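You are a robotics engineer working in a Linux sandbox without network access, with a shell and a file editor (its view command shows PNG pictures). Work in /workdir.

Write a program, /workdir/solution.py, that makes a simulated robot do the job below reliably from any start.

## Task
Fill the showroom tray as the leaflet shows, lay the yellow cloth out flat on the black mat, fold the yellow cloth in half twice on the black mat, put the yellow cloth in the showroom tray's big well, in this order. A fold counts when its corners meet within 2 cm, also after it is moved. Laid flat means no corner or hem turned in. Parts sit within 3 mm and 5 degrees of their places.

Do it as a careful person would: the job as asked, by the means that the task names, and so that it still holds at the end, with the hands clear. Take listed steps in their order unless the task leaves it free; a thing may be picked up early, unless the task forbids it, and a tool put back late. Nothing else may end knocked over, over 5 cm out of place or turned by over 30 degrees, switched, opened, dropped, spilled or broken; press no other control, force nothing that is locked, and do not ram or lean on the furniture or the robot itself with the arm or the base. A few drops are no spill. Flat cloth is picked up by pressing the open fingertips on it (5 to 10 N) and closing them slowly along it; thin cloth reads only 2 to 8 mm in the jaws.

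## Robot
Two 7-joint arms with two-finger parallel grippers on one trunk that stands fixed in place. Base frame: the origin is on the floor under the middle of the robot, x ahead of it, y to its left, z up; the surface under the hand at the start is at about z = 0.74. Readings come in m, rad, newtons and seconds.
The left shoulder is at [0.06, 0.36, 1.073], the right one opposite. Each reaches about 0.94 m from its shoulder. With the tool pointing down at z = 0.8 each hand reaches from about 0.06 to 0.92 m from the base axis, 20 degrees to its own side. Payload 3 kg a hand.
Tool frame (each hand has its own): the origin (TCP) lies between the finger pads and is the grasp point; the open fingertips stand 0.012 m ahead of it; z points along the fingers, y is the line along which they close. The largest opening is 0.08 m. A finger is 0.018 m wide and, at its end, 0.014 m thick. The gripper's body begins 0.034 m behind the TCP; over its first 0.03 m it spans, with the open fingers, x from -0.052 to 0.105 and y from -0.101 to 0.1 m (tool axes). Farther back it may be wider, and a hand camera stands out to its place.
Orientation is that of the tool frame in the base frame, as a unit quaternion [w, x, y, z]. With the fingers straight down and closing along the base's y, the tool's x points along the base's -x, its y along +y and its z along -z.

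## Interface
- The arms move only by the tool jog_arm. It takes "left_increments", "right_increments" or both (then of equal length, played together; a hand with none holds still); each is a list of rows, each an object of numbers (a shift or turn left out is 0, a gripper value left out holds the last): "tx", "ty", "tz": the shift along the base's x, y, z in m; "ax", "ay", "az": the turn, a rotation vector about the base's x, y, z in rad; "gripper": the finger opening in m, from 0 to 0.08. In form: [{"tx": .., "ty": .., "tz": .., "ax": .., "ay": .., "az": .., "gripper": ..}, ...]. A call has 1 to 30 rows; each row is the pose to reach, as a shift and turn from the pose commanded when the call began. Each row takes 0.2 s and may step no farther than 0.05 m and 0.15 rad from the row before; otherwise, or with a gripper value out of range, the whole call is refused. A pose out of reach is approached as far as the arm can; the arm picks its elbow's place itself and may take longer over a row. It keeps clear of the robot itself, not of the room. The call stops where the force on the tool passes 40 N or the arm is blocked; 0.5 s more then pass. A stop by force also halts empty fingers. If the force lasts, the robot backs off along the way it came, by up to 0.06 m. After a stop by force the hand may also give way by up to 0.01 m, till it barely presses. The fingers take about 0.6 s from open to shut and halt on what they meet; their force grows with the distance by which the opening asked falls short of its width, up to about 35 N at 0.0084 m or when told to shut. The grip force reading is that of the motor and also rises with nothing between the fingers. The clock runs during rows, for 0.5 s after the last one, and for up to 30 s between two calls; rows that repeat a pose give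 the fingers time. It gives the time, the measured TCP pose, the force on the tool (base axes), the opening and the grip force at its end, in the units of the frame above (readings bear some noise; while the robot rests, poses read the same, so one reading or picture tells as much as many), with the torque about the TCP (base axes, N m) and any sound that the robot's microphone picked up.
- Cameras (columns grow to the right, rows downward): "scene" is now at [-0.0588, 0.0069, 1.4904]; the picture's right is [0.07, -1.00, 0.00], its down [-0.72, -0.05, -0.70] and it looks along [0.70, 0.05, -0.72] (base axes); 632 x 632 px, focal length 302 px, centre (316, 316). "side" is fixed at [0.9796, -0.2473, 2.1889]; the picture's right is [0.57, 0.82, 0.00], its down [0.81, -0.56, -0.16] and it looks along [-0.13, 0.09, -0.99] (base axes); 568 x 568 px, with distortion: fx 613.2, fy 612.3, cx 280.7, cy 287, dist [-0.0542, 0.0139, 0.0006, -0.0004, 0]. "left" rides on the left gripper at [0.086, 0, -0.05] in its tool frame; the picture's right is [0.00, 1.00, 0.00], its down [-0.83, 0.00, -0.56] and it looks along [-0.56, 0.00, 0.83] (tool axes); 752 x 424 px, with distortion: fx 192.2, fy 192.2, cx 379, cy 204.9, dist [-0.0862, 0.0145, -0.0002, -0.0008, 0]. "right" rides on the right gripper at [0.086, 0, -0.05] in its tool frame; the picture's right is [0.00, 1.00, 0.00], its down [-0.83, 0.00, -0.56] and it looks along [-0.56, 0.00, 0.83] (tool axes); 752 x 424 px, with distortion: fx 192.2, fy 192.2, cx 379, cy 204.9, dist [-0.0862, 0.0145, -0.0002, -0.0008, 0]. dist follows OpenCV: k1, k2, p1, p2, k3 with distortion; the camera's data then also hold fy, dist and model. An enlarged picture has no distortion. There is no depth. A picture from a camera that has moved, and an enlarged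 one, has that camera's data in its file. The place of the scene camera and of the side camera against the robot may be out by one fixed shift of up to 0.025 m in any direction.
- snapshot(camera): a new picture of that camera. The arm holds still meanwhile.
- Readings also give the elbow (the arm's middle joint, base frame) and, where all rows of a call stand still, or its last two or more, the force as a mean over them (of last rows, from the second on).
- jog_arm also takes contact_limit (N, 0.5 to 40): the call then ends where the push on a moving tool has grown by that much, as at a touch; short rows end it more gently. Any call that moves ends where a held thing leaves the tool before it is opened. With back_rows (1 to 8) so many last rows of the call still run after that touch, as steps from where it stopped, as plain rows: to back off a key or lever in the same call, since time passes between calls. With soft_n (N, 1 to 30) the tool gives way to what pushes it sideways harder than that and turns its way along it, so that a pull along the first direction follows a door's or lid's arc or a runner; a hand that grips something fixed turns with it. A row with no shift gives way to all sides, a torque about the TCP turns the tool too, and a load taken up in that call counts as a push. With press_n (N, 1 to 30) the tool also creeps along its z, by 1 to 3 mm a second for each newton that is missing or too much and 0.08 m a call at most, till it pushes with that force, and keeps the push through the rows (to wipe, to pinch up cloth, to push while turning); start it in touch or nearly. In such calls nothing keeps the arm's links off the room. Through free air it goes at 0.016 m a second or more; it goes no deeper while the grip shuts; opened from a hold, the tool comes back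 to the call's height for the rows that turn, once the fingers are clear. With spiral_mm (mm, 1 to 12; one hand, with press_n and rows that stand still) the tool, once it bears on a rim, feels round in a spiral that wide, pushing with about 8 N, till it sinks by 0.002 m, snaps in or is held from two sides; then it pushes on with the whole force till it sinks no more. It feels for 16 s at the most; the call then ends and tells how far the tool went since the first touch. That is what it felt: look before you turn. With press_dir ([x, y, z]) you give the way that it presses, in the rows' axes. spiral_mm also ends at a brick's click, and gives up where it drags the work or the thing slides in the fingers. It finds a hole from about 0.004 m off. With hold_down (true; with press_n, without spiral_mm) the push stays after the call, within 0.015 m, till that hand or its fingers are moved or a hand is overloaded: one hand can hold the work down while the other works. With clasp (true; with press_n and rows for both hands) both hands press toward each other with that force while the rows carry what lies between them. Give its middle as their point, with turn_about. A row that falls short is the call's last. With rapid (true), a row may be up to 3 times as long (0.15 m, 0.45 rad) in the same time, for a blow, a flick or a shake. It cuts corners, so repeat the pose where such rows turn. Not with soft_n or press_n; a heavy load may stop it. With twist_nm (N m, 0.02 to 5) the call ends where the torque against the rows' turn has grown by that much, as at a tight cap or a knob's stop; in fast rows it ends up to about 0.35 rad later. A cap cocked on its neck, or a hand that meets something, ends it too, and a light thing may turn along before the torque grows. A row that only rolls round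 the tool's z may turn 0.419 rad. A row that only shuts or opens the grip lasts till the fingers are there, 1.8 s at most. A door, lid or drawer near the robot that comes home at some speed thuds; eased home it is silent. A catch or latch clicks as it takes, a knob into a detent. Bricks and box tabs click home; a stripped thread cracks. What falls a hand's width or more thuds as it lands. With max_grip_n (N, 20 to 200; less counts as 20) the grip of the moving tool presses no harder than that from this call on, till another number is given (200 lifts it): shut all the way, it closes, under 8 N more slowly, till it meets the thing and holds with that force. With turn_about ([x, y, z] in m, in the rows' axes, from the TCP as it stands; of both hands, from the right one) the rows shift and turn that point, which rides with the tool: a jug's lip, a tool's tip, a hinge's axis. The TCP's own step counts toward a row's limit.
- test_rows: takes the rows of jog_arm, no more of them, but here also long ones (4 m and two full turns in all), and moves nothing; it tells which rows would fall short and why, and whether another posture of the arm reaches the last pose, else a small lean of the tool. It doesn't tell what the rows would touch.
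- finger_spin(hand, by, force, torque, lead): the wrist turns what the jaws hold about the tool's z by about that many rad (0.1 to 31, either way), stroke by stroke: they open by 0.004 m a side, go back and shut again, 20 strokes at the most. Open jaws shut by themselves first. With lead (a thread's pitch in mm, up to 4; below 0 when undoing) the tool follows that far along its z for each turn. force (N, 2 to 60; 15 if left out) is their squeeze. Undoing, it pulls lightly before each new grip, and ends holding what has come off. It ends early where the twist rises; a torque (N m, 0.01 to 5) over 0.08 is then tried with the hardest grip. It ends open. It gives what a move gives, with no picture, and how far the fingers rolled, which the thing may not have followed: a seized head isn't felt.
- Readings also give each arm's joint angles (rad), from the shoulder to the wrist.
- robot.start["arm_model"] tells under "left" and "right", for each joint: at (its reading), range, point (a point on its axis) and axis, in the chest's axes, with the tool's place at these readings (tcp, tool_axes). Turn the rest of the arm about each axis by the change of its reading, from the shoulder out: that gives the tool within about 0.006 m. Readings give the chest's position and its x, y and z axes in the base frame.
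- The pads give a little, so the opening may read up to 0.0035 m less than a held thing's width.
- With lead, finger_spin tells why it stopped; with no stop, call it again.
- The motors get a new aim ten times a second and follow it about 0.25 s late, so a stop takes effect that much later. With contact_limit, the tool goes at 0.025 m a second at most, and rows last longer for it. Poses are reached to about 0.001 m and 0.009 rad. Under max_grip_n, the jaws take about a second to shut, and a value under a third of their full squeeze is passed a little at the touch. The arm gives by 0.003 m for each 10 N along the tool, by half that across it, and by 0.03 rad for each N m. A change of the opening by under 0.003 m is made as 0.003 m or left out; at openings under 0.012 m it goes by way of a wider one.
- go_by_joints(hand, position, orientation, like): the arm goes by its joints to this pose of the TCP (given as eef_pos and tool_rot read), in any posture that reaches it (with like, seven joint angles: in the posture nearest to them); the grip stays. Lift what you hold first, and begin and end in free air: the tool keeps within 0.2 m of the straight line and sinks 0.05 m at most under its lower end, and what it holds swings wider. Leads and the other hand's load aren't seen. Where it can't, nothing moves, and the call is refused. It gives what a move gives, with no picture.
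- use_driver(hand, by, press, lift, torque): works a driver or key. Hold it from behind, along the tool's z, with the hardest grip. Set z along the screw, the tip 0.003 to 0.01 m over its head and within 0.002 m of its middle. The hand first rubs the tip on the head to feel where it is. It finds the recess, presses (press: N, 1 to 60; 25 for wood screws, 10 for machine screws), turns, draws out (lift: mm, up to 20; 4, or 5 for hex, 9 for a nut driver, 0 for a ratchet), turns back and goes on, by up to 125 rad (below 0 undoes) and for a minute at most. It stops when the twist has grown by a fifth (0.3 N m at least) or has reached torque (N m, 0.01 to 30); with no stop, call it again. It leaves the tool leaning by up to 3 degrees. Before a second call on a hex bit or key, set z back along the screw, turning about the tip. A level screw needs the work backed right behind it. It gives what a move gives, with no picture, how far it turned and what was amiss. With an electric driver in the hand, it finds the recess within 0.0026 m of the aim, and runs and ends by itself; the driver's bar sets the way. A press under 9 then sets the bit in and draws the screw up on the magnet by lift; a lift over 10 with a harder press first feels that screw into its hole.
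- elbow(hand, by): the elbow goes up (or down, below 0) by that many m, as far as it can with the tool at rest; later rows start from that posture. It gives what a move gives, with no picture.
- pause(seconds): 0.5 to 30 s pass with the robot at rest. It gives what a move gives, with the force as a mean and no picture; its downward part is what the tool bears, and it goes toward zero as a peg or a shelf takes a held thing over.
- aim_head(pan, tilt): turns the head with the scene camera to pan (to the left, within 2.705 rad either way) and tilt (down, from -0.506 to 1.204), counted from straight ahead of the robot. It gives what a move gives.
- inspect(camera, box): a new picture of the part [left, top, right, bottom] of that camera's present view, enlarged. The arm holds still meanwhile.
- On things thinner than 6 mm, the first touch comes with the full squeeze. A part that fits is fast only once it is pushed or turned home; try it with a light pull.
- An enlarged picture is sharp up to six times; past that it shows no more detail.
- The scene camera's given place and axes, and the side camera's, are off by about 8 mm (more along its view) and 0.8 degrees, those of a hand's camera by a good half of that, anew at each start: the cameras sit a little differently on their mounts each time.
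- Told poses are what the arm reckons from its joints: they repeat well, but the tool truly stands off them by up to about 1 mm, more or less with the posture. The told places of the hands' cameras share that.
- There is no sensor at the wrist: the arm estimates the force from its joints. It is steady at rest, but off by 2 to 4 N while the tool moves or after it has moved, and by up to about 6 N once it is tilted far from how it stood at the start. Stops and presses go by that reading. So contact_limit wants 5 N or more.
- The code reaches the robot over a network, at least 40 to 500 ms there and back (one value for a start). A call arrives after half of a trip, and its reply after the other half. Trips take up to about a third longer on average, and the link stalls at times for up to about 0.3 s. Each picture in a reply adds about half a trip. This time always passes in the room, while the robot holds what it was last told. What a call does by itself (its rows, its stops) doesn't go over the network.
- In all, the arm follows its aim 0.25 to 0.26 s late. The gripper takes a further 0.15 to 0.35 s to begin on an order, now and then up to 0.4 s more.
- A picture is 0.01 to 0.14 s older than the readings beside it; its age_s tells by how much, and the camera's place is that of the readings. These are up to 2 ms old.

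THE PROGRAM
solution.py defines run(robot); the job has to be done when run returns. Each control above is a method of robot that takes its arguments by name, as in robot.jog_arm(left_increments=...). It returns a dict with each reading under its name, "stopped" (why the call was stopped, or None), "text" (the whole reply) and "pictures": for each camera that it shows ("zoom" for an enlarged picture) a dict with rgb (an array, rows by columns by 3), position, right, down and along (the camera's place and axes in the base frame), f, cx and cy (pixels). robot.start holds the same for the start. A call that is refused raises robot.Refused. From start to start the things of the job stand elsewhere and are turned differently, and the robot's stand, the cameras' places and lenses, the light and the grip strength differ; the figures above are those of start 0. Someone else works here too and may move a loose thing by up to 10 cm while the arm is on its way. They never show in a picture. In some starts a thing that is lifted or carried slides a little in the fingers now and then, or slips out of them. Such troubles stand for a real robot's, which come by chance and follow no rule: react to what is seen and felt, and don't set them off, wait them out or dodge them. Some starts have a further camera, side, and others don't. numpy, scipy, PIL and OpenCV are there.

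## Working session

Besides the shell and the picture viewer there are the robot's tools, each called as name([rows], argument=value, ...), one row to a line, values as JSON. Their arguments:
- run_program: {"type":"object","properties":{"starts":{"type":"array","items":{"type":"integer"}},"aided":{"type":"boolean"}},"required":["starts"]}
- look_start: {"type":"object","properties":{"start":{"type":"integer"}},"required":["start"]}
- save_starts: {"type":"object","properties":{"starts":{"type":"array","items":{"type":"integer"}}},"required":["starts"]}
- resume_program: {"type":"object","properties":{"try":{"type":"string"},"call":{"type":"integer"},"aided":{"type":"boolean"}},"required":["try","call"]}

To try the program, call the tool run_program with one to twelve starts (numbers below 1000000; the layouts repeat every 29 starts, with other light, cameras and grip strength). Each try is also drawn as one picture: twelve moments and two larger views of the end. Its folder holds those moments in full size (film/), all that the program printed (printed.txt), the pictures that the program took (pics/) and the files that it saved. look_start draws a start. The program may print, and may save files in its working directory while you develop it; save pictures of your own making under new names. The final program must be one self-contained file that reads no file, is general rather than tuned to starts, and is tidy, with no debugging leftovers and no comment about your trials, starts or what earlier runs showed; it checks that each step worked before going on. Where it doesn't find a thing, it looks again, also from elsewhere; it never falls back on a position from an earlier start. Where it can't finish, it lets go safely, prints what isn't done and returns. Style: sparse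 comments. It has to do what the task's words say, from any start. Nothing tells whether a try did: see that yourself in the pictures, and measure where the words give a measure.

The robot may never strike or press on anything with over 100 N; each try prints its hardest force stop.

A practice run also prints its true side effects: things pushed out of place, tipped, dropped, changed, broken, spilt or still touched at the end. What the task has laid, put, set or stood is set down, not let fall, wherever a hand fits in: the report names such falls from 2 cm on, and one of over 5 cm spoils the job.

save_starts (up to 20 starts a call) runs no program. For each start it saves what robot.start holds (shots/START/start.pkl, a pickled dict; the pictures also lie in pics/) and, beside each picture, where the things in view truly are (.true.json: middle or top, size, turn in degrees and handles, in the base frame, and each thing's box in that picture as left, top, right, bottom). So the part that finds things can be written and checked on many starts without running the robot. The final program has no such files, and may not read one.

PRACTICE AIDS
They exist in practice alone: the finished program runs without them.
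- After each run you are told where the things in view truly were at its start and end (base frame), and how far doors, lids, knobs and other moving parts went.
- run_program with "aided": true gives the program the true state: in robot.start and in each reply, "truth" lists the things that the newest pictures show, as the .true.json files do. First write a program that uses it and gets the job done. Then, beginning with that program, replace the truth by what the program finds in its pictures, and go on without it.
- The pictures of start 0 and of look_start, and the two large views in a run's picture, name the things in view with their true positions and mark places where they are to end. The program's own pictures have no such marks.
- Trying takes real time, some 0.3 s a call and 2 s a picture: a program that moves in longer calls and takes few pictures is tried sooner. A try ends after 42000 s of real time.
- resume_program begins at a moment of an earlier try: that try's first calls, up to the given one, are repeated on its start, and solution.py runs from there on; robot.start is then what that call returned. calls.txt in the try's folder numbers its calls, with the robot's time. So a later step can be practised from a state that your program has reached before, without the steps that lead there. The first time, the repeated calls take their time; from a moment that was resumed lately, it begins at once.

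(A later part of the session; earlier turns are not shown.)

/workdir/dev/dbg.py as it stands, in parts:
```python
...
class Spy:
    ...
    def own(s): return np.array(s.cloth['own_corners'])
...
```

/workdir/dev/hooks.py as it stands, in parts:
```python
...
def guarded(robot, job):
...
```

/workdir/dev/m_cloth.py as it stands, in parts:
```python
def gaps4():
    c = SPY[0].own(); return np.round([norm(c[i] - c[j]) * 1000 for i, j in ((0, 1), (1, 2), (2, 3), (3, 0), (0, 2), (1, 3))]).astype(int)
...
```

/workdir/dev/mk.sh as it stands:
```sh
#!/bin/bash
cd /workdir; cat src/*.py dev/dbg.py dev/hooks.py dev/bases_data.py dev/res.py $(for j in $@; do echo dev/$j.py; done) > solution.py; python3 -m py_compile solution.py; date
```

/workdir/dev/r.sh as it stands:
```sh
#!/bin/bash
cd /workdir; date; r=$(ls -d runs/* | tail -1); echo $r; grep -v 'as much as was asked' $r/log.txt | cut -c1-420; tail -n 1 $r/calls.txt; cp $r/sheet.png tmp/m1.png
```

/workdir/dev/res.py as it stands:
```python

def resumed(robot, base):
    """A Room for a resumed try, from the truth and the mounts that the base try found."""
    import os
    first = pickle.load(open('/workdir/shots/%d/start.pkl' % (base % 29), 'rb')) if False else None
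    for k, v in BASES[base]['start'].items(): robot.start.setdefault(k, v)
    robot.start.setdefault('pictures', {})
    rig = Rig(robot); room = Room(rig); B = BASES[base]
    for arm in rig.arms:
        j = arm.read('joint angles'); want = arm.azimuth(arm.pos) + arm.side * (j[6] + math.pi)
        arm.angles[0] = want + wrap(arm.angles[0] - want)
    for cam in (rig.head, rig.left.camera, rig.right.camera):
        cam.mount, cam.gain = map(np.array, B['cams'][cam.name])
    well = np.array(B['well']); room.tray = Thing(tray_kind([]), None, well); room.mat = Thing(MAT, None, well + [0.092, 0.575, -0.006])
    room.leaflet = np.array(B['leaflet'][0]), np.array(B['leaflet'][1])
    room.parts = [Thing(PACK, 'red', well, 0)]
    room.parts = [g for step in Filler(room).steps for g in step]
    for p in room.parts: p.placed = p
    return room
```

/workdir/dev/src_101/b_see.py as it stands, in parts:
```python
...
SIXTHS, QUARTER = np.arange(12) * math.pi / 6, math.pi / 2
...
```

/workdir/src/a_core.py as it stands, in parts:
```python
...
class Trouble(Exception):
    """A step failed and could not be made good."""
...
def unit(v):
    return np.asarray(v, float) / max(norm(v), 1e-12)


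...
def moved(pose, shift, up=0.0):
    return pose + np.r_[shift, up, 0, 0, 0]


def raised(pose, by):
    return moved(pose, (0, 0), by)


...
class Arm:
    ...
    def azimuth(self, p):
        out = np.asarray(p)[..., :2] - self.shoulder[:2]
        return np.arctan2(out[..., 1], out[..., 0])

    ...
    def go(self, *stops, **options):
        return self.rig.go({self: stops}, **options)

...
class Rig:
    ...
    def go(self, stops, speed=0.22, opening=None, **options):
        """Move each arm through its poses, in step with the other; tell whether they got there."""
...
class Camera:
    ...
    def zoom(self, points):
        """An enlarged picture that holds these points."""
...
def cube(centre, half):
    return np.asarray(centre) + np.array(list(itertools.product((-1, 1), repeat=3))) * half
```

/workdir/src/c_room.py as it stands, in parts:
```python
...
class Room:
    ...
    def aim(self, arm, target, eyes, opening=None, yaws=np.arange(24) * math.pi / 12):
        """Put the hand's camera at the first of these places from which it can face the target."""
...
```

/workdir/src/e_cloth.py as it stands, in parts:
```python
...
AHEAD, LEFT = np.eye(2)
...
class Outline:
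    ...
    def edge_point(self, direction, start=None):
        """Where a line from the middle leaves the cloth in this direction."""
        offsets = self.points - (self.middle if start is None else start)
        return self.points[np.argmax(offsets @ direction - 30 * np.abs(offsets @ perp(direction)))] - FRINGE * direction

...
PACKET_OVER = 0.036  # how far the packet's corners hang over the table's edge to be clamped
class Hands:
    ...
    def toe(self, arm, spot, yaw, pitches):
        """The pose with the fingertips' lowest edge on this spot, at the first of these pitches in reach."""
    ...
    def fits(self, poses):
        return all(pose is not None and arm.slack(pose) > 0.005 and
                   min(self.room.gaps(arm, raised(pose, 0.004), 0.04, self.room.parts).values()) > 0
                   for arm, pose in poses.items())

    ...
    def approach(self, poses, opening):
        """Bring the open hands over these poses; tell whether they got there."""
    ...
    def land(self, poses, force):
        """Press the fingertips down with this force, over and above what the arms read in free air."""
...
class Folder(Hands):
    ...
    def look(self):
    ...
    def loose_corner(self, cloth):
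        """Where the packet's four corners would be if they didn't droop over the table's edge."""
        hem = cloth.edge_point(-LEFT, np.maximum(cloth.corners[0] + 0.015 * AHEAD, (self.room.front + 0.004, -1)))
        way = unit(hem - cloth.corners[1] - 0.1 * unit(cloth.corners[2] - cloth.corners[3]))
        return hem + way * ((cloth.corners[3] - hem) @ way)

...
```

resume_program(try="106_start186", call=563, aided=true)

```text
start 186: the program ran to its end; ended at 1302 s after 14 calls; force stops 0; side effects: none; picture: runs/108_start186/film.png
truly, at the start (base frame, m): small cleaner bottle middle [0.675, -0.047, 0.78], turned -23.0 degrees; round watch charger middle [0.564, -0.108, 0.746], turned 147.0 degrees; green watch head middle [0.689, -0.187, 0.745], turned -74.0 degrees; green strap pack middle [0.779, 0.038, 0.772], turned 165.0 degrees; round watch charger middle [0.561, -0.201, 0.746], turned -45.0 degrees; purple watch head middle [0.692, -0.124, 0.745], turned -135.0 degrees; purple strap pack middle [0.887, -0.051, 0.772], turned 115.0 degrees; round watch charger middle [0.859, -0.161, 0.746], turned -10.0 degrees; orange watch head middle [0.598, -0.045, 0.745], turned -88.0 degrees; orange strap pack middle [0.768, -0.112, 0.772], turned -32.0 degrees; round watch charger middle [0.786, -0.031, 0.746], turned 142.0 degrees; red watch head middle [0.617, -0.193, 0.745], turned -6.0 degrees; red strap pack middle [0.694, 0.007, 0.772], turned 11.0 degrees; yellow cloth middle [0.765, 0.223, 0.76], its own corners [[0.764, 0.312, 0.743], [0.74, 0.228, 0.745], [0.705, 0.127, 0.743], [0.696, 0.256, 0.745]], 27% lying open; black mat top [0.73, 0.24, 0.742], turned -90.0 degrees; showroom tray's big well top [0.638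, -0.335, 0.748], turned -90.0 degrees
truly, at the end (base frame, m): small cleaner bottle middle [0.848, -0.474, 0.788], turned -23.0 degrees; round watch charger middle [0.849, -0.275, 0.754], turned 147.0 degrees; green watch head middle [0.771, -0.282, 0.753], turned -90.0 degrees; green strap pack middle [0.574, -0.47, 0.78], turned -91.0 degrees; round watch charger middle [0.848, -0.325, 0.754], turned -45.0 degrees; purple watch head middle [0.771, -0.345, 0.753], turned -90.0 degrees; purple strap pack middle [0.618, -0.47, 0.78], turned -90.0 degrees; round watch charger middle [0.848, -0.376, 0.754], turned -69.0 degrees; orange watch head middle [0.77, -0.406, 0.753], turned -90.0 degrees; orange strap pack middle [0.662, -0.471, 0.78], turned -90.0 degrees; round watch charger middle [0.848, -0.425, 0.754], turned 112.0 degrees; red watch head middle [0.769, -0.469, 0.753], turned -90.0 degrees; red strap pack middle [0.706, -0.47, 0.78], turned 89.0 degrees; yellow cloth middle [0.62, 0.182, 0.75], its own corners [[0.551, 0.157, 0.743], [0.581, 0.137, 0.743], [0.582, 0.135, 0.743], [0.502, 0.151, 0.737]], 31% lying open; black mat top [0.73, 0.24, 0.742], turned -90.0 degrees; showroom tray's big well top [0.638, -0.335, 0.748], turned -90.0 degrees
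done
```

```bash
cd /workdir && dev/r.sh
```

```text
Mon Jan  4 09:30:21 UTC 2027
runs/108_start186
1270 LOOK f2 27% at [670 171] sides [140 139 125 137] diag [184 198] dent 0 bulge 9 short 183 | open 0.25 gaps [17  6 12 16 18  7] top 0.78 [[580, 152, 749], [587, 137, 746], [582, 135, 743], [589, 139, 752]]
slide [0.6323 0.1782] [-0.1039  0.0182] [0.6705 0.1715]
1302 LOOK f2 34% at [612 183] sides [178 143 159 120] diag [223 204] dent 1 bulge 18 short 163 | open 0.31 gaps [36  2 82 50 38 80] top 0.777 [[551, 157, 743], [581, 137, 743], [582, 135, 743], [502, 151, 737]]
577 1302.0 s inspect
```

View /workdir/tmp/m1.png

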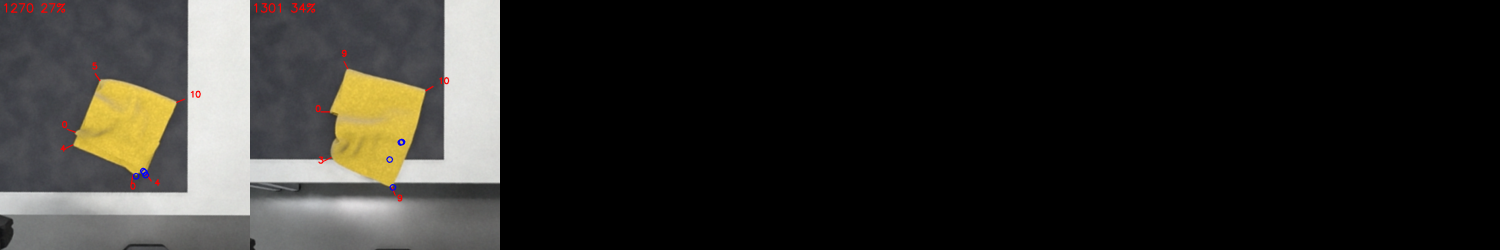

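```bash
cd /workdir && cat > dev/w3.py <<'E'

def _no(self, *a): raise Trouble('undone')
Folder.spread = Folder.fetch = _no
MOMENTS = {1269: 186, 844: 187}
def job(robot):
    room = resumed(robot, MOMENTS[min(MOMENTS, key=lambda t: abs(t - SPY[0].t))]); F = self = Folder(room); F.where = np.array([0.665, 0.168]); F.folds = 2
    cloth = o = F.look(); right = F.rig.right
    by = PACKET_OVER + F.loose_corner(o)[0] - room.front
    arm, way = self.rig.left, unit(cloth.ahead + AHEAD)
    spot = cloth.edge_point(way, cloth.middle - 0.01 * LEFT) + 0.03 * way
    poses = {arm: self.toe(arm, spot, max(-0.4, arm.azimuth(spot) - 0.25), [0.65])}
    if self.fits(poses) and self.approach(poses, 0.07) and self.land(poses, 4):
        c = np.array([0.57, 0.15, 0.745])
        ang = np.array([QUARTER + 0.1, 0.9, 0]); 
        print(room.aim(right, c, [c + [-0.03, -d, 0.15] for d in (0.2, 0.24, 0.28)]))
        start = raised(arm.pose, 0.0015); arm.go(start)
        for s in np.linspace(0.03, by / way[0] + 0.034, 8):
            arm.go(moved(start, -s * way), speed=0.03)
            im = right.camera.zoom(cube(c + [0.02, 0.02, 0], [0.11, 0.04, 0.01])).rgb[..., ::-1].copy(); cv2.imwrite('s%03d.png' % (s * 1000), im)
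            print(round(s, 3), np.round(SPY[0].own() * 1000).astype(int).tolist(), gaps4().max())
    return 'done'
def run(robot): guarded(robot, job)
E
dev/mk.sh m_cloth tr w3
```

```text
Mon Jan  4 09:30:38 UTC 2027
```

resume_program(try="106_start186", call=563, aided=true)

```text
start 186: the program ran to its end; ended at 1299 s after 25 calls; force stops 0; side effects: sh cloth is still touched; picture: runs/109_start186/film.png
truly, at the start (base frame, m): small cleaner bottle middle [0.675, -0.047, 0.78], turned -23.0 degrees; round watch charger middle [0.564, -0.108, 0.746], turned 147.0 degrees; green watch head middle [0.689, -0.187, 0.745], turned -74.0 degrees; green strap pack middle [0.779, 0.038, 0.772], turned 165.0 degrees; round watch charger middle [0.561, -0.201, 0.746], turned -45.0 degrees; purple watch head middle [0.692, -0.124, 0.745], turned -135.0 degrees; purple strap pack middle [0.887, -0.051, 0.772], turned 115.0 degrees; round watch charger middle [0.859, -0.161, 0.746], turned -10.0 degrees; orange watch head middle [0.598, -0.045, 0.745], turned -88.0 degrees; orange strap pack middle [0.768, -0.112, 0.772], turned -32.0 degrees; round watch charger middle [0.786, -0.031, 0.746], turned 142.0 degrees; red watch head middle [0.617, -0.193, 0.745], turned -6.0 degrees; red strap pack middle [0.694, 0.007, 0.772], turned 11.0 degrees; yellow cloth middle [0.765, 0.223, 0.76], its own corners [[0.764, 0.312, 0.743], [0.74, 0.228, 0.745], [0.705, 0.127, 0.743], [0.696, 0.256, 0.745]], 27% lying open; black mat top [0.73, 0.24, 0.742], turned -90.0 degrees; showroom tray's big well top [0.638, -0.335, 0.748], turned -90.0 degrees
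truly, at the end (base frame, m): small cleaner bottle middle [0.848, -0.474, 0.788], turned -23.0 degrees; round watch charger middle [0.849, -0.275, 0.754], turned 147.0 degrees; green watch head middle [0.771, -0.282, 0.753], turned -90.0 degrees; green strap pack middle [0.574, -0.47, 0.78], turned -91.0 degrees; round watch charger middle [0.848, -0.325, 0.754], turned -45.0 degrees; purple watch head middle [0.771, -0.345, 0.753], turned -90.0 degrees; purple strap pack middle [0.618, -0.47, 0.78], turned -90.0 degrees; round watch charger middle [0.848, -0.376, 0.754], turned -69.0 degrees; orange watch head middle [0.77, -0.406, 0.753], turned -90.0 degrees; orange strap pack middle [0.662, -0.471, 0.78], turned -90.0 degrees; round watch charger middle [0.848, -0.425, 0.754], turned 112.0 degrees; red watch head middle [0.769, -0.469, 0.753], turned -90.0 degrees; red strap pack middle [0.706, -0.47, 0.78], turned 89.0 degrees; yellow cloth middle [0.584, 0.185, 0.75], its own corners [[0.51, 0.167, 0.741], [0.517, 0.149, 0.741], [0.518, 0.143, 0.741], [0.518, 0.153, 0.742]], 19% lying open; black mat top [0.73, 0.24, 0.742], turned -90.0 degrees; showroom tray's big well top [0.638, -0.335, 0.748], turned -90.0 degrees
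done
```

```bash
cd /workdir && dev/r.sh; cat > dev/grid.py <<'E'
import sys, glob, cv2, numpy as np
fs = sorted(f for p in sys.argv[3:] for f in glob.glob(p)); cols, w = int(sys.argv[1]), int(sys.argv[2])
ims = [cv2.imread(f) for f in fs]; h = int(w * max(i.shape[0] / i.shape[1] for i in ims))
out = np.zeros((h * ((len(ims) + cols - 1) // cols), w * cols, 3), np.uint8)
for k, i in enumerate(ims):
    i = cv2.resize(i, (w, int(w * i.shape[0] / i.shape[1])), interpolation=cv2.INTER_AREA); out[k // cols * h:k // cols * h + i.shape[0], k % cols * w:k % cols * w + w] = i
cv2.imwrite('tmp/m1.png', out); print(out.shape)
E
python3 dev/grid.py 3 500 'runs/109_start186/s[0-9]*.png'
```

```text
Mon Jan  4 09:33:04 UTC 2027
runs/109_start186
1270 LOOK f2 27% at [671 172] sides [140 138 126 136] diag [184 198] dent 0 bulge 9 short 183 | open 0.25 gaps [17  6 12 16 18  7] top 0.78 [[580, 152, 749], [587, 137, 746], [582, 135, 743], [589, 139, 752]]
False
0.03 [[580, 153, 748], [587, 137, 746], [582, 135, 743], [589, 139, 751]] 19
0.046 [[580, 153, 747], [587, 137, 746], [582, 135, 743], [588, 139, 749]] 19
0.061 [[572, 157, 745], [579, 140, 744], [575, 137, 743], [581, 143, 746]] 20
0.077 [[567, 161, 744], [573, 143, 744], [571, 138, 743], [575, 146, 745]] 23
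0.092 [[556, 163, 744], [563, 144, 743], [563, 139, 743], [564, 147, 744]] 25
0.108 [[540, 163, 744], [547, 145, 743], [548, 140, 743], [548, 148, 744]] 24
0.123 [[525, 166, 743], [532, 147, 741], [533, 142, 741], [533, 151, 744]] 25
0.139 [[510, 167, 741], [517, 149, 741], [518, 143, 741], [518, 153, 742]] 25
588 1298.4 s inspect
(837, 1500, 3)
```

View /workdir/tmp/m1.png

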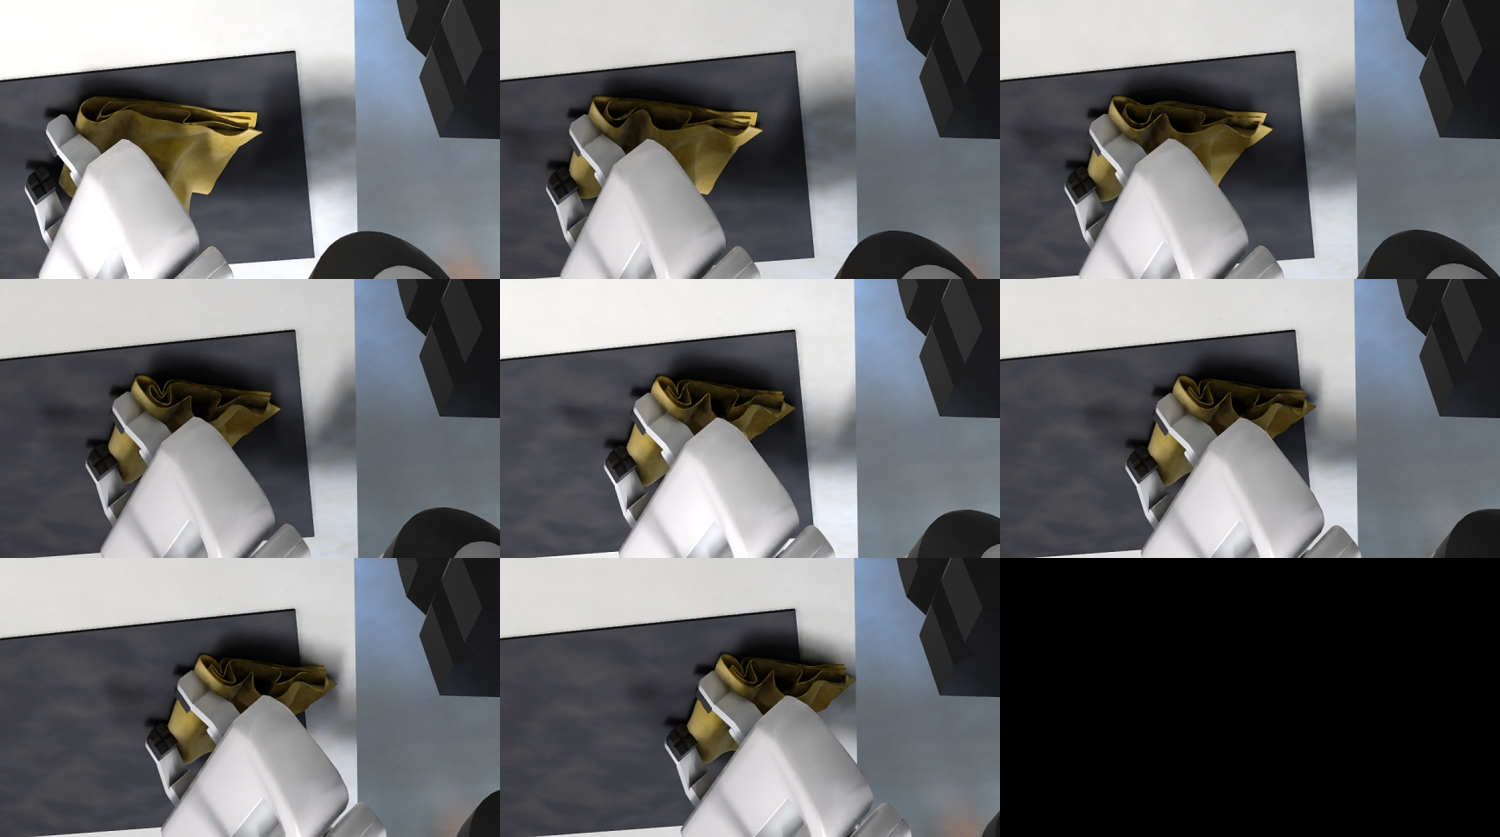

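```bash
cd /workdir && cat dev/cu.py; python3 dev/cu.py '10[16]' 0; ls runs | tail -32 | tr '\n' ' '
```

```text
# cu.py BATCH view-index : close-ups of the corner in the well
exec(open('/workdir/dev/off.py').read())
ims = []; W = int(os.environ.get('W', 260))
for r in sorted(glob.glob('/workdir/runs/%s_*' % sys.argv[1])):
    V, cams = views_of(r.split('/')[-1]); last = -99; k = 0
    for tag, v in V:
        if not tag.startswith('closeups'): continue
        t = float(tag.split('@')[1]); k = 0 if t > last + 60 else k + 1; last = t
        if k != int(sys.argv[2]): continue
        own = np.array([x for x in v.things if 'cloth' in x['name']][0]['own_corners'])
        px = v.project(own); c = px.mean(0); h = 0.03 * v.focal[0] / norm(v.eye - own.mean(0)); s = W / (2 * h)
        im = cv2.warpAffine(v.rgb[..., ::-1], np.array([[s, 0, W / 2 - s * c[0]], [0, s, W / 2 - s * c[1]]]), (W, W))
        for p in px: cv2.circle(im, tuple(int(x) for x in (p - c) * s + W / 2), 2, (255, 0, 0), -1)
        cv2.putText(im, '%s %.0f g%.0f' % (r[-3:], t, 1000 * max(norm(a - b) for a in own for b in own)), (3, 14), 0, 0.5, (0, 0, 255), 1); ims.append(im)
mont(ims, '/workdir/tmp/m1.png', 6, W)
097_start166 097_start167 097_start168 097_start169 097_start170 097_start171 097_start172 098_start170 099_start170 100_start170 101_start173 101_start174 101_start175 101_start176 101_start177 101_start178 101_start179 101_start180 103_start179 104_start180 105_start180 106_start179 106_start181 106_start182 106_start183 106_start184 106_start185 106_start186 106_start187 107_start186 108_start186 109_start186 
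```

View /workdir/tmp/m1.png

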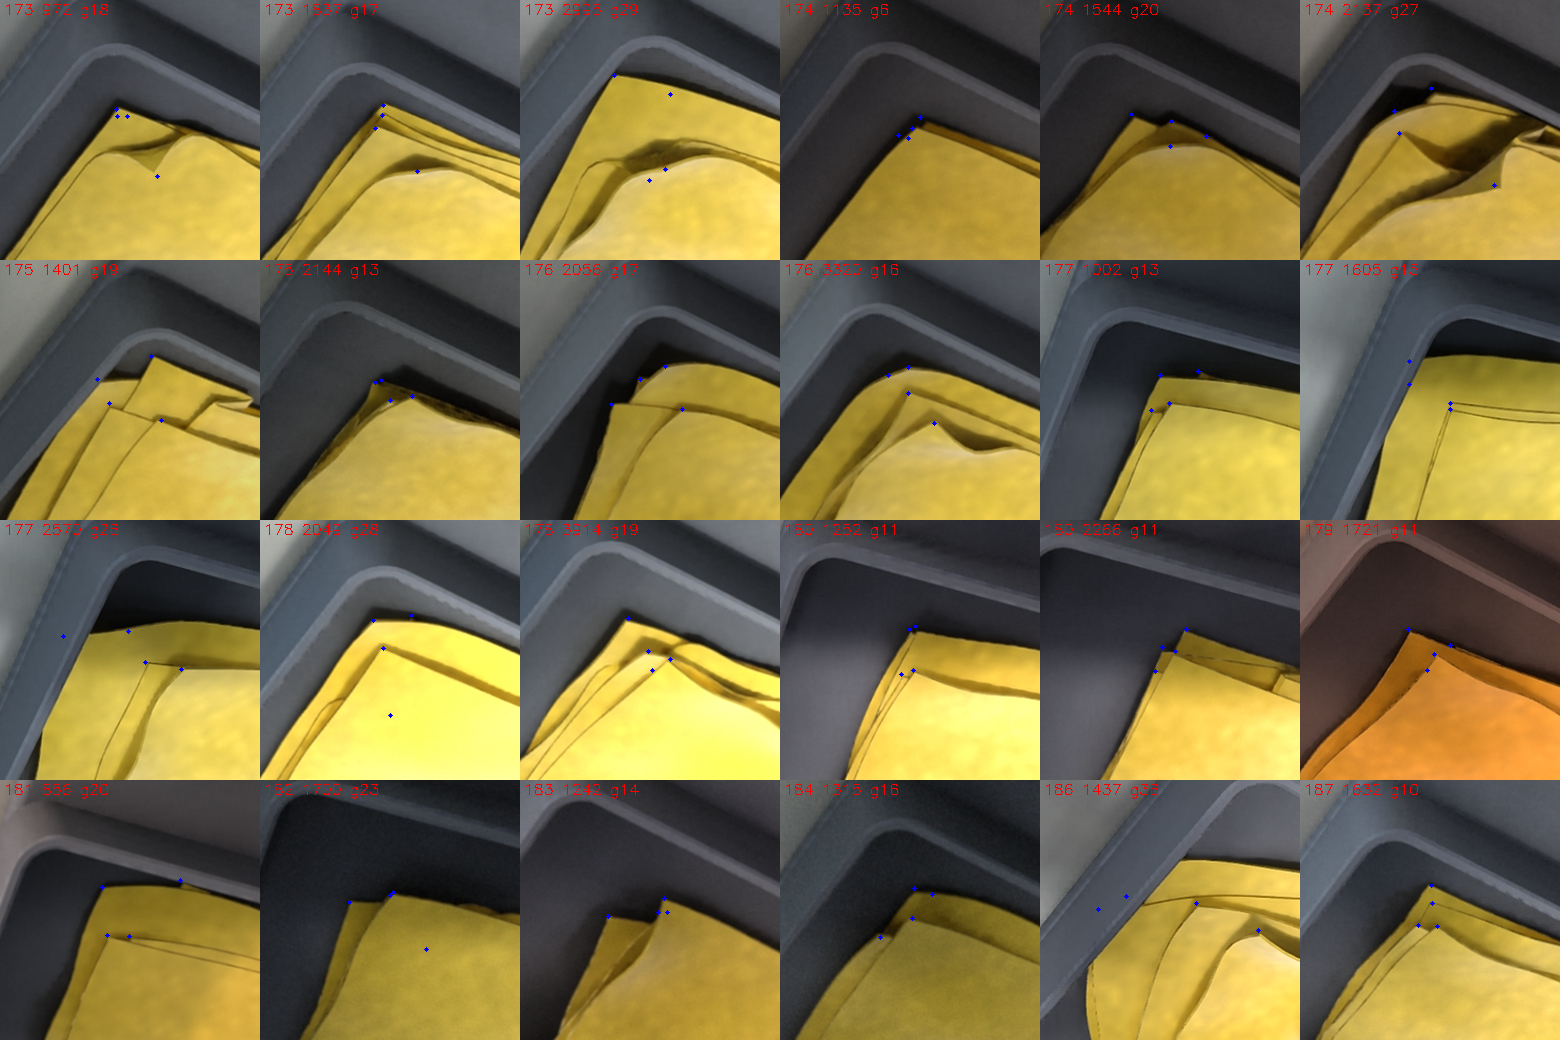

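```bash
cd /workdir && cat dev/off.py; sed -n 1,140p src/b_see.py
```

```text
import json,glob,sys,pickle,os,time
sys.path.insert(0,'/workdir')
for _f in sorted(glob.glob('/workdir/src/*.py')): exec(compile(open(_f).read(),_f,'exec'))
from dev.mont import mont
from dev.truth import things as true_things
np.set_printoptions(precision=4,suppress=True,linewidth=170)
class FakeCam:
    def __init__(s,name): s.name=name; s.mount=np.zeros(6); s.gain=np.ones(3); s.arm=None if name=='scene' else name
def unpack(d,cams):
    v=View.__new__(View); vars(v).update({k:x for k,x in d.items() if k not in('png','name','mount','gain')})
    v.rgb=cv2.imdecode(d['png'],1); v.tints={}
    v.camera=cams.setdefault(d['name'],FakeCam(d['name'])); v.saved=(d['mount'],d['gain']); v.camera.mount,v.camera.gain=d['mount'].copy(),d['gain'].copy(); return v
def views_of(run):
    cams={}
    return [(t,unpack(d,cams)) for t,d in pickle.load(open(f'/workdir/runs/{run}/views.pkl','rb'))],cams
def draw(v,things,crop=None):
    im=v.rgb[...,::-1].copy(); S=16
    for t in things:
        for pts in [e[0] for e in t.kind.edges]+t.kind.bodies[1:]:
            h=cv2.convexHull((v.project(t.world(pts))*S).astype(np.int32)); cv2.polylines(im,[h],True,(0,255,255),1,cv2.LINE_AA,4)
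    c=cv2.findContours(hand_mask(v),0,1)[0]; cv2.drawContours(im,c,-1,(255,0,255),1)
    return im
KINDS={'pack':PACK,'head':WATCH,'charger':CHARGER,'bottle':BOTTLE}
def truth_parts(ts):
    out=[]
    for t in ts:
        k=KINDS.get(t['name'].split()[-1])
        if k:
            p=np.array(t['centre']); 
            if t.get('tilt',0)==0 and abs(p[2]-0.74-k.half[2])<0.0011: p[2]=0.74+k.half[2]
            out.append(Thing(k,{CHARGER:'blue',BOTTLE:'sky'}.get(k,t['name'].split()[0]),p,math.radians(t['yaw'])))
    return out


# ---------------------------------------------------------------- colours

# hue, hue tolerance, and the saturations over which a pixel comes to count
COLOURS = {'red': (0, 11, 0.2, 0.5), 'orange': (25, 12, 0.2, 0.55), 'yellow': (51, 15, 0.14, 0.42),
           'green': (130, 35, 0.14, 0.42), 'purple': (272, 24, 0.18, 0.45),
           'blue': (216, 33, 0.03, 0.14), 'sky': (203, 33, 0.03, 0.14)}


def ramp(v, low, high):
    return np.clip((v - low) / (high - low), 0, 1)


def balance(view):
    """Take the camera's colour cast from the bright, nearly grey parts of a wide picture."""
    rgb = cv2.blur(view.rgb, (5, 5))[::3, ::3].reshape(-1, 3) + 0.5
    even = rgb / np.median(rgb / rgb.mean(1, keepdims=True), axis=0)
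    grey = rgb[(np.ptp(even, axis=1) < 0.22 * even.max(1)) & (rgb.max(1) < 250)]
    grey = grey[grey.sum(1) >= np.percentile(grey.sum(1), 60)]
    view.camera.gain = 1 / np.median(grey / grey.mean(1, keepdims=True), axis=0)


def tint(view, colour):
    """How plainly each pixel shows that colour, from 0 to 1."""
    if 'hsv' not in view.tints:
        rgb, gain = cv2.GaussianBlur(view.rgb / np.float32(255), (0, 0), 0.6), view.camera.gain.astype(np.float32)
        white = np.where(rgb > 0.95, rgb * gain, np.inf).min(-1, keepdims=True)
        view.tints['hsv'] = cv2.split(cv2.cvtColor(np.minimum(rgb * gain, white), cv2.COLOR_RGB2HSV))
    if colour not in view.tints:
        h, s, v = view.tints['hsv']
        if colour == 'dark':
            plain = -0.6 * np.log(v + 0.03)
        else:
            hue, spread, low, high = COLOURS[colour]
            near = ramp(np.abs(wrap(h - hue, 360)), 1.3 * spread, 0.7 * spread)
            pale = colour in ('blue', 'sky')
            plain = ramp(near * s * v, low, high) if pale else near * ramp(s, low, high) * ramp(v, 0.07, 0.16)
        view.tints[colour] = plain.astype(np.float32)
    return view.tints[colour]


def sample(image, pixels):
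    pixels = np.asarray(pixels, np.float32)
    flat = pixels.reshape(-1, pixels.shape[-2], 2)
    values = cv2.remap(image, flat[..., 0], flat[..., 1], cv2.INTER_LINEAR, borderMode=cv2.BORDER_REPLICATE)
    return values.reshape(pixels.shape[:-1] + image.shape[2:])


# ---------------------------------------------------------------- shapes

def outline(hx, hy, radius):
    turns = np.linspace(0, math.pi / 2, 9 if radius else 1)
    return np.array([np.array([hx - radius, hy - radius]) * sign + radius * along(t + k * math.pi / 2)
                     for k, sign in enumerate(((1, 1), (-1, 1), (-1, -1), (1, -1))) for t in turns])


def solid(hx, hy, radius, levels, centre=(0, 0)):
    """Corner points of a convex solid, from its outline and (height, inset) pairs."""
    return np.array([at(p + centre, z) for z, inset in levels
                     for p in outline(hx - inset, hy - inset, max(radius - inset, 0))])


def rim_distance(xy, half, radius):
    """Signed distance from a rounded rectangle about the origin."""
    q = np.abs(xy) - (np.asarray(half)[:2] - radius)
    return np.linalg.norm(np.maximum(q, 0), axis=-1) + np.minimum(q.max(-1), 0) - radius


def skin(half, radius):
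    """Points over the surface of an upright prism."""
    loop = outline(half[0], half[1], radius)
    loop = np.r_[loop, loop[:1]]
    run = np.r_[0, np.cumsum(np.linalg.norm(np.diff(loop, axis=0), axis=1))]
    steps = np.r_[np.arange(0, run[-1], 0.005), run[:-1] if not radius else []]
    rim = np.stack([np.interp(steps, run, loop[:, k]) for k in range(2)], -1)
    levels = np.linspace(-half[2], half[2], 2 + int(half[2] / 0.008))
    return np.array([at(p, z) for z in levels for p in rim] + [at(p, half[2]) for p in np.r_[rim[::3] / 2, [[0, 0]]]])


class Kind:
    """Its edges are outlines of coloured areas: (corner points, colour, side of the colour, what covers them)."""

    def __init__(self, name, half, radius, bodies, edges):
        self.name, self.half, self.radius = name, np.array(half), radius
        self.bodies, self.edges = bodies, edges
        self.round, self.tall = radius == half[0], half[2] > 0.01
        self.rim = min(0.8 * half[2], 0.014)
        self.skin = skin(half, radius)


def disc(radius, levels):
    return solid(radius, radius, radius, levels)


PACK_BODY = solid(0.019, 0.011, 0.0018, [(-0.032, 0.001), (-0.031, 0), (0.031, 0), (0.032, 0.001)])
WATCH_BODY = solid(0.0159, 0.0189, 0.0075, [(-0.0055, 0.0005), (-0.005, 0), (0.004, 0), (0.0055, 0.001)])
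WATCH_FACE = solid(0.0139, 0.0169, 0.0055, [(0.0055, 0)])
CHARGER_BODY = disc(0.0168, [(-0.0065, 0.0005), (-0.006, 0), (0.006, 0), (0.0065, 0.0005)])
CHARGER_DOT = disc(0.0044, [(0.0065, 0)])
BOTTLE_FOOT = disc(0.0139, [(-0.04, 0.001), (-0.039, 0), (-0.026, 0)])
BOTTLE_LABEL = disc(0.0142, [(-0.026, 0), (0.003, 0)])
BOTTLE_SHOULDER = disc(0.0139, [(0.003, 0), (0.012, 0), (0.015, 0.002), (0.018, 0.006)])
BOTTLE_CAP = disc(0.0095, [(0.018, 0), (0.038, 0), (0.04, 0.002)])

PACK = Kind('strap pack', (0.019, 0.011, 0.032), 0, [PACK_BODY], [(PACK_BODY, None, 1, [])])
WATCH = Kind('watch head', (0.016, 0.019, 0.0055), 0.0075, [WATCH_BODY],
             [(WATCH_BODY, None, 1, []), (WATCH_FACE, None, -1, [])])
CHARGER = Kind('charger', (0.017, 0.017, 0.0065), 0.017, [CHARGER_BODY],
               [(CHARGER_BODY, None, 1, []), (CHARGER_DOT, None, -1, [])])
BOTTLE = Kind('bottle', (0.014, 0.014, 0.04), 0.014, [np.r_[BOTTLE_FOOT, BOTTLE_SHOULDER], BOTTLE_CAP],
              [(BOTTLE_FOOT, None, 1, [BOTTLE_LABEL, BOTTLE_SHOULDER]), (BOTTLE_SHOULDER, None, 1, [BOTTLE_CAP])])

SIXTHS, QUARTER = np.arange(12) * math.pi / 6, math.pi / 2
# how a tall part may rest: its tip, its yaws, and where along it the colour is seen
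POSTURES = {PACK: [(tip, SIXTHS[:6], 0) for tip in ((0, 0, 0), (QUARTER, 0, 0), (0, QUARTER, 0))],
            BOTTLE: [((0, 0, 0), [0], 0)] + [((QUARTER, 0, 0), SIXTHS, z) for z in (-0.012, 0.004, -0.026)]}
LEANS = {PACK: [(tip, SIXTHS, 0) for tip in ((0.7, 0, 0), (0, 0.7, 0))], BOTTLE: [((0.8, 0, 0), SIXTHS, -0.012)]}

# The tray's frame has its origin on the floor of the big well, with the rings ahead.
ORDER = ('red', 'orange', 'purple', 'green')
POCKETS = {colour: np.array([0.132, -0.133 + 0.062 * k]) for k, colour in enumerate(ORDER)}
SLOTS = {colour: np.array([0.068 - 0.044 * k, -0.1355]) for k, colour in enumerate(ORDER)}
RINGS = [np.array([0.21, 0.06 - 0.05 * k]) for k in range(5)]
TRAY_FLOOR, PLATE_MIDDLE, PLATE_HALF = 0.008, np.array([0.0815, -0.04]), (0.1685, 0.128)
FLOORS = {colour: (solid(0.015, 0.012, 0, [(0, 0)], POCKETS[colour]), colour, 1, []) for colour in ORDER}
SLOT_WALLS = [solid(*half, 0, [(0, 0), (0.014, 0)], side * np.array(middle)) for side in (-1, 1)
              for half, middle in (((0.0015, 0.023), (0.0135, 0)), ((0.015, 0.0015), (0, 0.0215)))]
LABELS = {colour: (solid(0.0092, 0.016, 0, [(0, 0)], slot), colour, 1, SLOT_WALLS + at(slot, 0))
          for colour, slot in SLOTS.items()}
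PLATE = (solid(*PLATE_HALF, 0, [(-TRAY_FLOOR, 0), (0, 0)], PLATE_MIDDLE), 'dark', 1,
         [solid(0.092, 0.094, 0, [(-TRAY_FLOOR, 0), (0.022, 0)])])
MAT = Kind('mat', (0.18, 0.18, 0), 0, [], [(solid(0.18, 0.18, 0, [(0, 0)]), 'dark', 1, [])])


def tray_kind(edges):
    return Kind('tray', (*PLATE_HALF, 0), 0, [], list(edges))


class Thing:
```

```bash
cd /workdir && cat src/a_core.py
```

```text
"""Fill the showroom tray, lay the cloth flat, fold it twice and put it in the big well."""
import collections
import copy
import itertools
import math

import cv2
import numpy as np
from scipy import ndimage, optimize
from scipy.spatial.transform import Rotation

UP = np.array([0.0, 0.0, 1.0])
TIP = 0.012


class Trouble(Exception):
    """A step failed and could not be made good."""


def norm(v):
    return float(np.linalg.norm(v))


def unit(v):
    return np.asarray(v, float) / max(norm(v), 1e-12)


def wrap(a, period=2 * math.pi):
    return (a + period / 2) % period - period / 2


def heading(v):
    return math.atan2(v[1], v[0])


def along(a):
    return np.array([math.cos(a), math.sin(a)])


def perp(v):
    return np.array([-v[1], v[0]])


def at(xy, z):
    return np.array([xy[0], xy[1], z], float)


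def lattice(*axes):
    return np.array(list(itertools.product(*axes)), float)


def rot_z(a):
    c, s = math.cos(a), math.sin(a)
    return np.array([[c, -s, 0], [s, c, 0], [0, 0, 1.0]])


def rot_vec(v):
    return cv2.Rodrigues(np.asarray(v, float))[0]


def tool_rot(angles):
    """Yaw of the camera side, pitch of the fingers toward that side, roll along the jaws."""
    euler = np.reshape(angles, (-1, 3)) * [1, -1, 1] + [0, 0, math.pi]
    return Rotation.from_euler('ZYX', euler).as_matrix().reshape(*np.shape(angles), 3)


def row_count(change, speed):
    return max(1, math.ceil(max(norm(change[:3]) / (0.2 * speed), np.abs(change[3:]).sum() / 0.135)))


def moved(pose, shift, up=0.0):
    return pose + np.r_[shift, up, 0, 0, 0]


def raised(pose, by):
    return moved(pose, (0, 0), by)


def level(pose, z):
    return raised(pose, z - pose[2])


def tool_angles(rot, near_yaw):
    yaw = math.atan2(rot[1, 0], rot[0, 0])
    return np.array([near_yaw + wrap(yaw - near_yaw), math.asin(np.clip(rot[2, 0], -1, 1)),
                     math.atan2(-rot[2, 1], -rot[2, 2])])


# ---------------------------------------------------------------- arms

class Arm:
    def __init__(self, rig, name):
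        self.rig, self.name = rig, name
        self.side = 1 if name == 'left' else -1
        model = rig.robot.start['arm_model'][name]
        points = np.array(model['point'])
        self.shoulder = points[0] + rig.robot.start['chest position']
        self.stretch = norm(points[3] - points[0]) + norm(points[4] - points[3])
        tool_z = np.array(model['tool_axes'])[:, 2]
        hand = np.array(model['tcp']) - points[5]
        self.hand_length = abs(float(hand @ tool_z))
        self.hand_offset = math.sqrt(hand @ hand - self.hand_length ** 2)
        self.angles = np.array([self.side * math.pi, 0, 0])
        self.opening = 0.08

    def read(self, key):
        return self.rig.last[f'{self.name}_{key}']

    @property
    def pos(self):
        return np.array(self.read('eef_pos'))

    @property
    def rot(self):
        w, x, y, z = self.read('tool_rot')
        return Rotation.from_quat([x, y, z, w]).as_matrix()

    @property
    def width(self):
        return self.read('grip_width')

    @property
    def pose(self):
        return np.r_[self.pos, self.angles]

    @property
    def lost(self):
        """Whether the last move ended because the held thing left this hand."""
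        reason = self.rig.last['stopped'] or ''
        return 'left the tool' in reason and f'{self.name} hand' in reason

    def azimuth(self, p):
        out = np.asarray(p)[..., :2] - self.shoulder[:2]
        return np.arctan2(out[..., 1], out[..., 0])

    def wrist(self, poses):
        axis = tool_rot(poses[..., 3:])[..., 2]
        back = poses[..., :3] - self.hand_length * axis
        out = back - self.shoulder
        out = out - (out * axis).sum(-1, keepdims=True) * axis
        return back - self.hand_offset * out / np.linalg.norm(out, axis=-1, keepdims=True)

    def slack(self, poses):
        """Reach to spare at these poses (position and angles), in m; below 0 also past the wrist's range."""
        poses = np.asarray(poses, float)
        turn = self.side * (poses[..., 3] - self.azimuth(poses))
        spare = self.stretch - np.linalg.norm(self.wrist(poses) - self.shoulder, axis=-1)
        return np.where((turn < -0.35) | (turn > 5.0), -1.0, spare)

    def bend(self, poses):
        """About how far the wrist is bent down at these poses; where it comes straight, the elbow swings out."""
        poses = np.asarray(poses, float)
        out = self.wrist(poses) - self.shoulder
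        far = np.linalg.norm(out, axis=-1)
        forearm = np.arccos(-out[..., 2] / far) - np.arccos(np.minimum(far / self.stretch, 1))
        return forearm - poses[..., 4] * np.cos(poses[..., 3] - self.azimuth(poses))

    def unwrap(self, poses):
        """The same poses, their yaws turned into the wrist's range."""
        poses = np.array(poses, float)
        azimuth = self.azimuth(poses)
        poses[..., 3] = azimuth + self.side * ((self.side * (poses[..., 3] - azimuth) + 0.8) % (2 * math.pi) - 0.8)
        return poses

    def settle(self, pose):
        """Go to a pose in free air by the joints, into the plain elbow-up posture."""
        p, angles, azimuth = pose[:3], pose[3:], self.azimuth(pose)
        x, y, z, w = Rotation.from_matrix(tool_rot(angles)).as_quat()
        like = [-self.side * azimuth, 0.6, 0, 1.6, 0, 1.0, self.side * (angles[0] - azimuth) - math.pi]
        reply = self.rig.robot.go_by_joints(hand=self.name, position=[float(v) for v in p],
                                            orientation=[w, x, y, z], like=[float(v) for v in like])
        self.angles = np.array(angles, float)
        self.rig.note(reply)

    def go(self, *stops, **options):
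        return self.rig.go({self: stops}, **options)

    def grip(self, opening, rows=3, **options):
        self.opening = opening
        return self.rig.jog({self: [{'gripper': opening}] * rows}, **options)


class Rig:
    def __init__(self, robot):
        self.robot = robot
        self.last = robot.start
        self.left, self.right = Arm(self, 'left'), Arm(self, 'right')
        self.arms = (self.left, self.right)
        self.note(robot.start)
        self.head = Camera(self, 'scene')
        for arm in self.arms:
            arm.camera = Camera(self, arm.name, arm)

    def note(self, reply):
        self.last = reply
        for arm in self.arms:
            arm.angles = tool_angles(arm.rot, arm.angles[0])
        return reply

    def other(self, arm):
        return self.left if arm is self.right else self.right

    def jog(self, rows, **options):
        return self.note(self.robot.jog_arm(**{f'{a.name}_increments': r for a, r in rows.items()}, **options))

    def pause(self, seconds):
        self.note(self.robot.pause(seconds=seconds))

    def go(self, stops, speed=0.22, opening=None, **options):
        """Move each arm through its poses, in step with the other; tell whether they got there."""
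        for arm in stops:
            if arm.read('elbow')[2] < arm.shoulder[2] - 0.1:
                self.note(self.robot.elbow(hand=arm.name, by=0.25))
        path = {arm: [arm.pose] for arm in stops}
        for ends in zip(*stops.values()):
            count = max(row_count(end - path[arm][-1], speed) for arm, end in zip(stops, ends))
            for arm, end in zip(stops, ends):
                path[arm] += list(np.linspace(path[arm][-1], end, count + 1)[1:])
        total = len(next(iter(path.values()))) - 1
        done = 0
        while done < total:
            count = min(30, total - done)
            while any(abs(path[a][done + k][3] - path[a][done][3]) > 2.6 for a in path for k in range(count + 1)):
                count -= 1
            rows = {arm: self.rows(arm, path[arm][done:done + count + 1], opening) for arm in path}
            reply = self.jog(rows, **options)
            if reply['stopped'] or 'out of reach' in reply['text']:
                return False
            done += count
        return True

    @staticmethod
    def rows(arm, poses, opening):
        p0, r0 = arm.pos, arm.rot
        shift_lag = poses[0][:3] - p0
        turn_lag = Rotation.from_matrix(tool_rot(poses[0][3:]) @ r0.T).as_rotvec()
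        if opening is not None:
            arm.opening = opening
        rows = []
        for k, pose in enumerate(poses[1:], 1):
            caught = min(1.0, k * 0.004 / max(norm(shift_lag), 1e-9), k * 0.01 / max(norm(turn_lag), 1e-9))
            shift = pose[:3] - p0 - (1 - caught) * shift_lag
            turn = Rotation.from_matrix(tool_rot(pose[3:]) @ r0.T @ rot_vec((caught - 1) * turn_lag)).as_rotvec()
            row = dict(zip(('tx', 'ty', 'tz', 'ax', 'ay', 'az'), map(float, np.r_[shift, turn])))
            if opening is not None:
                row['gripper'] = float(opening)
            rows.append(row)
        return rows


# ---------------------------------------------------------------- cameras

class View:
    """One picture; its camera's told place is corrected by that camera's mount error."""

    def __init__(self, data, camera):
        self.rgb, self.camera = data['rgb'], camera
        self.told_pos = np.array(data['position'], float)
        u, _, vt = np.linalg.svd(np.array([data['right'], data['down'], data['along']], float).T)
        self.told_rot = u @ vt
        self.focal = np.array([data['f'], data.get('fy', data['f'])])
        self.centre = np.array([data['cx'], data['cy']]) - 0.5
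        self.dist = np.array(data['dist'], float) if 'dist' in data else None
        self.size = np.array(self.rgb.shape[1::-1])
        self.hands = {arm.name: (arm.pos, arm.rot, arm.width) for arm in camera.rig.arms}
        self.tints = {}

    def pose(self):
        mount = self.camera.mount
        return self.told_pos + self.told_rot @ mount[:3], self.told_rot @ rot_vec(mount[3:])

    @property
    def eye(self):
        return self.pose()[0]

    def project(self, points):
        pos, rot = self.pose()
        q = (np.asarray(points, float) - pos) @ rot
        xy = q[..., :2] / np.maximum(q[..., 2:], 1e-3)
        if self.dist is not None:
            k1, k2, p1, p2, k3 = self.dist
            x, y = xy[..., 0], xy[..., 1]
            r2 = x * x + y * y
            k = 1 + r2 * (k1 + r2 * (k2 + r2 * k3))
            xy = np.stack([x * k + 2 * p1 * x * y + p2 * (r2 + 2 * x * x),
                           y * k + p1 * (r2 + 2 * y * y) + 2 * p2 * x * y], -1)
        return xy * self.focal + self.centre

    def rays(self, pixels):
        pixels = np.asarray(pixels, float)
        xy = ((pixels - self.centre) / self.focal).reshape(-1, 1, 2)
        if self.dist is not None:
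            xy = cv2.undistortPointsIter(xy, np.eye(3), self.dist, None, None,
                                         (cv2.TERM_CRITERIA_COUNT, 30, 0))
        return (np.c_[xy.reshape(-1, 2), np.ones(len(xy))] @ self.pose()[1].T).reshape(*pixels.shape[:-1], 3)

    def on_plane(self, pixels, z):
        pos, rays = self.eye, self.rays(pixels)
        return pos + rays * (z - pos[2]) / rays[..., 2:]

    def sees(self, pixels, margin=0):
        return np.all((pixels >= margin) & (pixels <= self.size - 1 - margin), -1)


class Camera:
    def __init__(self, rig, name, arm=None):
        self.rig, self.name, self.arm = rig, name, arm
        self.mount = np.zeros(6)
        self.gain = np.ones(3)
        pictures = rig.robot.start['pictures']
        self.whole = View(pictures[name], self) if name in pictures else None

    def snap(self):
        self.whole = View(self.rig.robot.snapshot(camera=self.name)['pictures'][self.name], self)
        return self.whole

    def expected(self):
        """The last whole view, moved to where the camera is now."""
        view = copy.copy(self.whole or self.snap())
        if self.arm:
            pos, rot, _ = view.hands[self.name]
            turn = self.arm.rot @ rot.T
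            view.told_pos, view.told_rot = self.arm.pos + turn @ (view.told_pos - pos), turn @ view.told_rot
        return view

    def zoom(self, points):
        """An enlarged picture that holds these points."""
        view = self.expected()
        pixels = np.clip(view.project(np.reshape(points, (-1, 3))), 0, view.size)
        half = np.maximum(np.ptp(pixels, axis=0) / 2, view.size / 14)
        middle = np.clip((pixels.max(0) + pixels.min(0)) / 2, view.size / 14, view.size * 13 / 14)
        box = np.r_[np.maximum(middle - half, 0), np.minimum(middle + half, view.size)]
        reply = self.rig.robot.inspect(camera=self.name, box=[int(v) for v in box])
        return View(reply['pictures']['zoom'], self)


def cube(centre, half):
    return np.asarray(centre) + np.array(list(itertools.product((-1, 1), repeat=3))) * half
```

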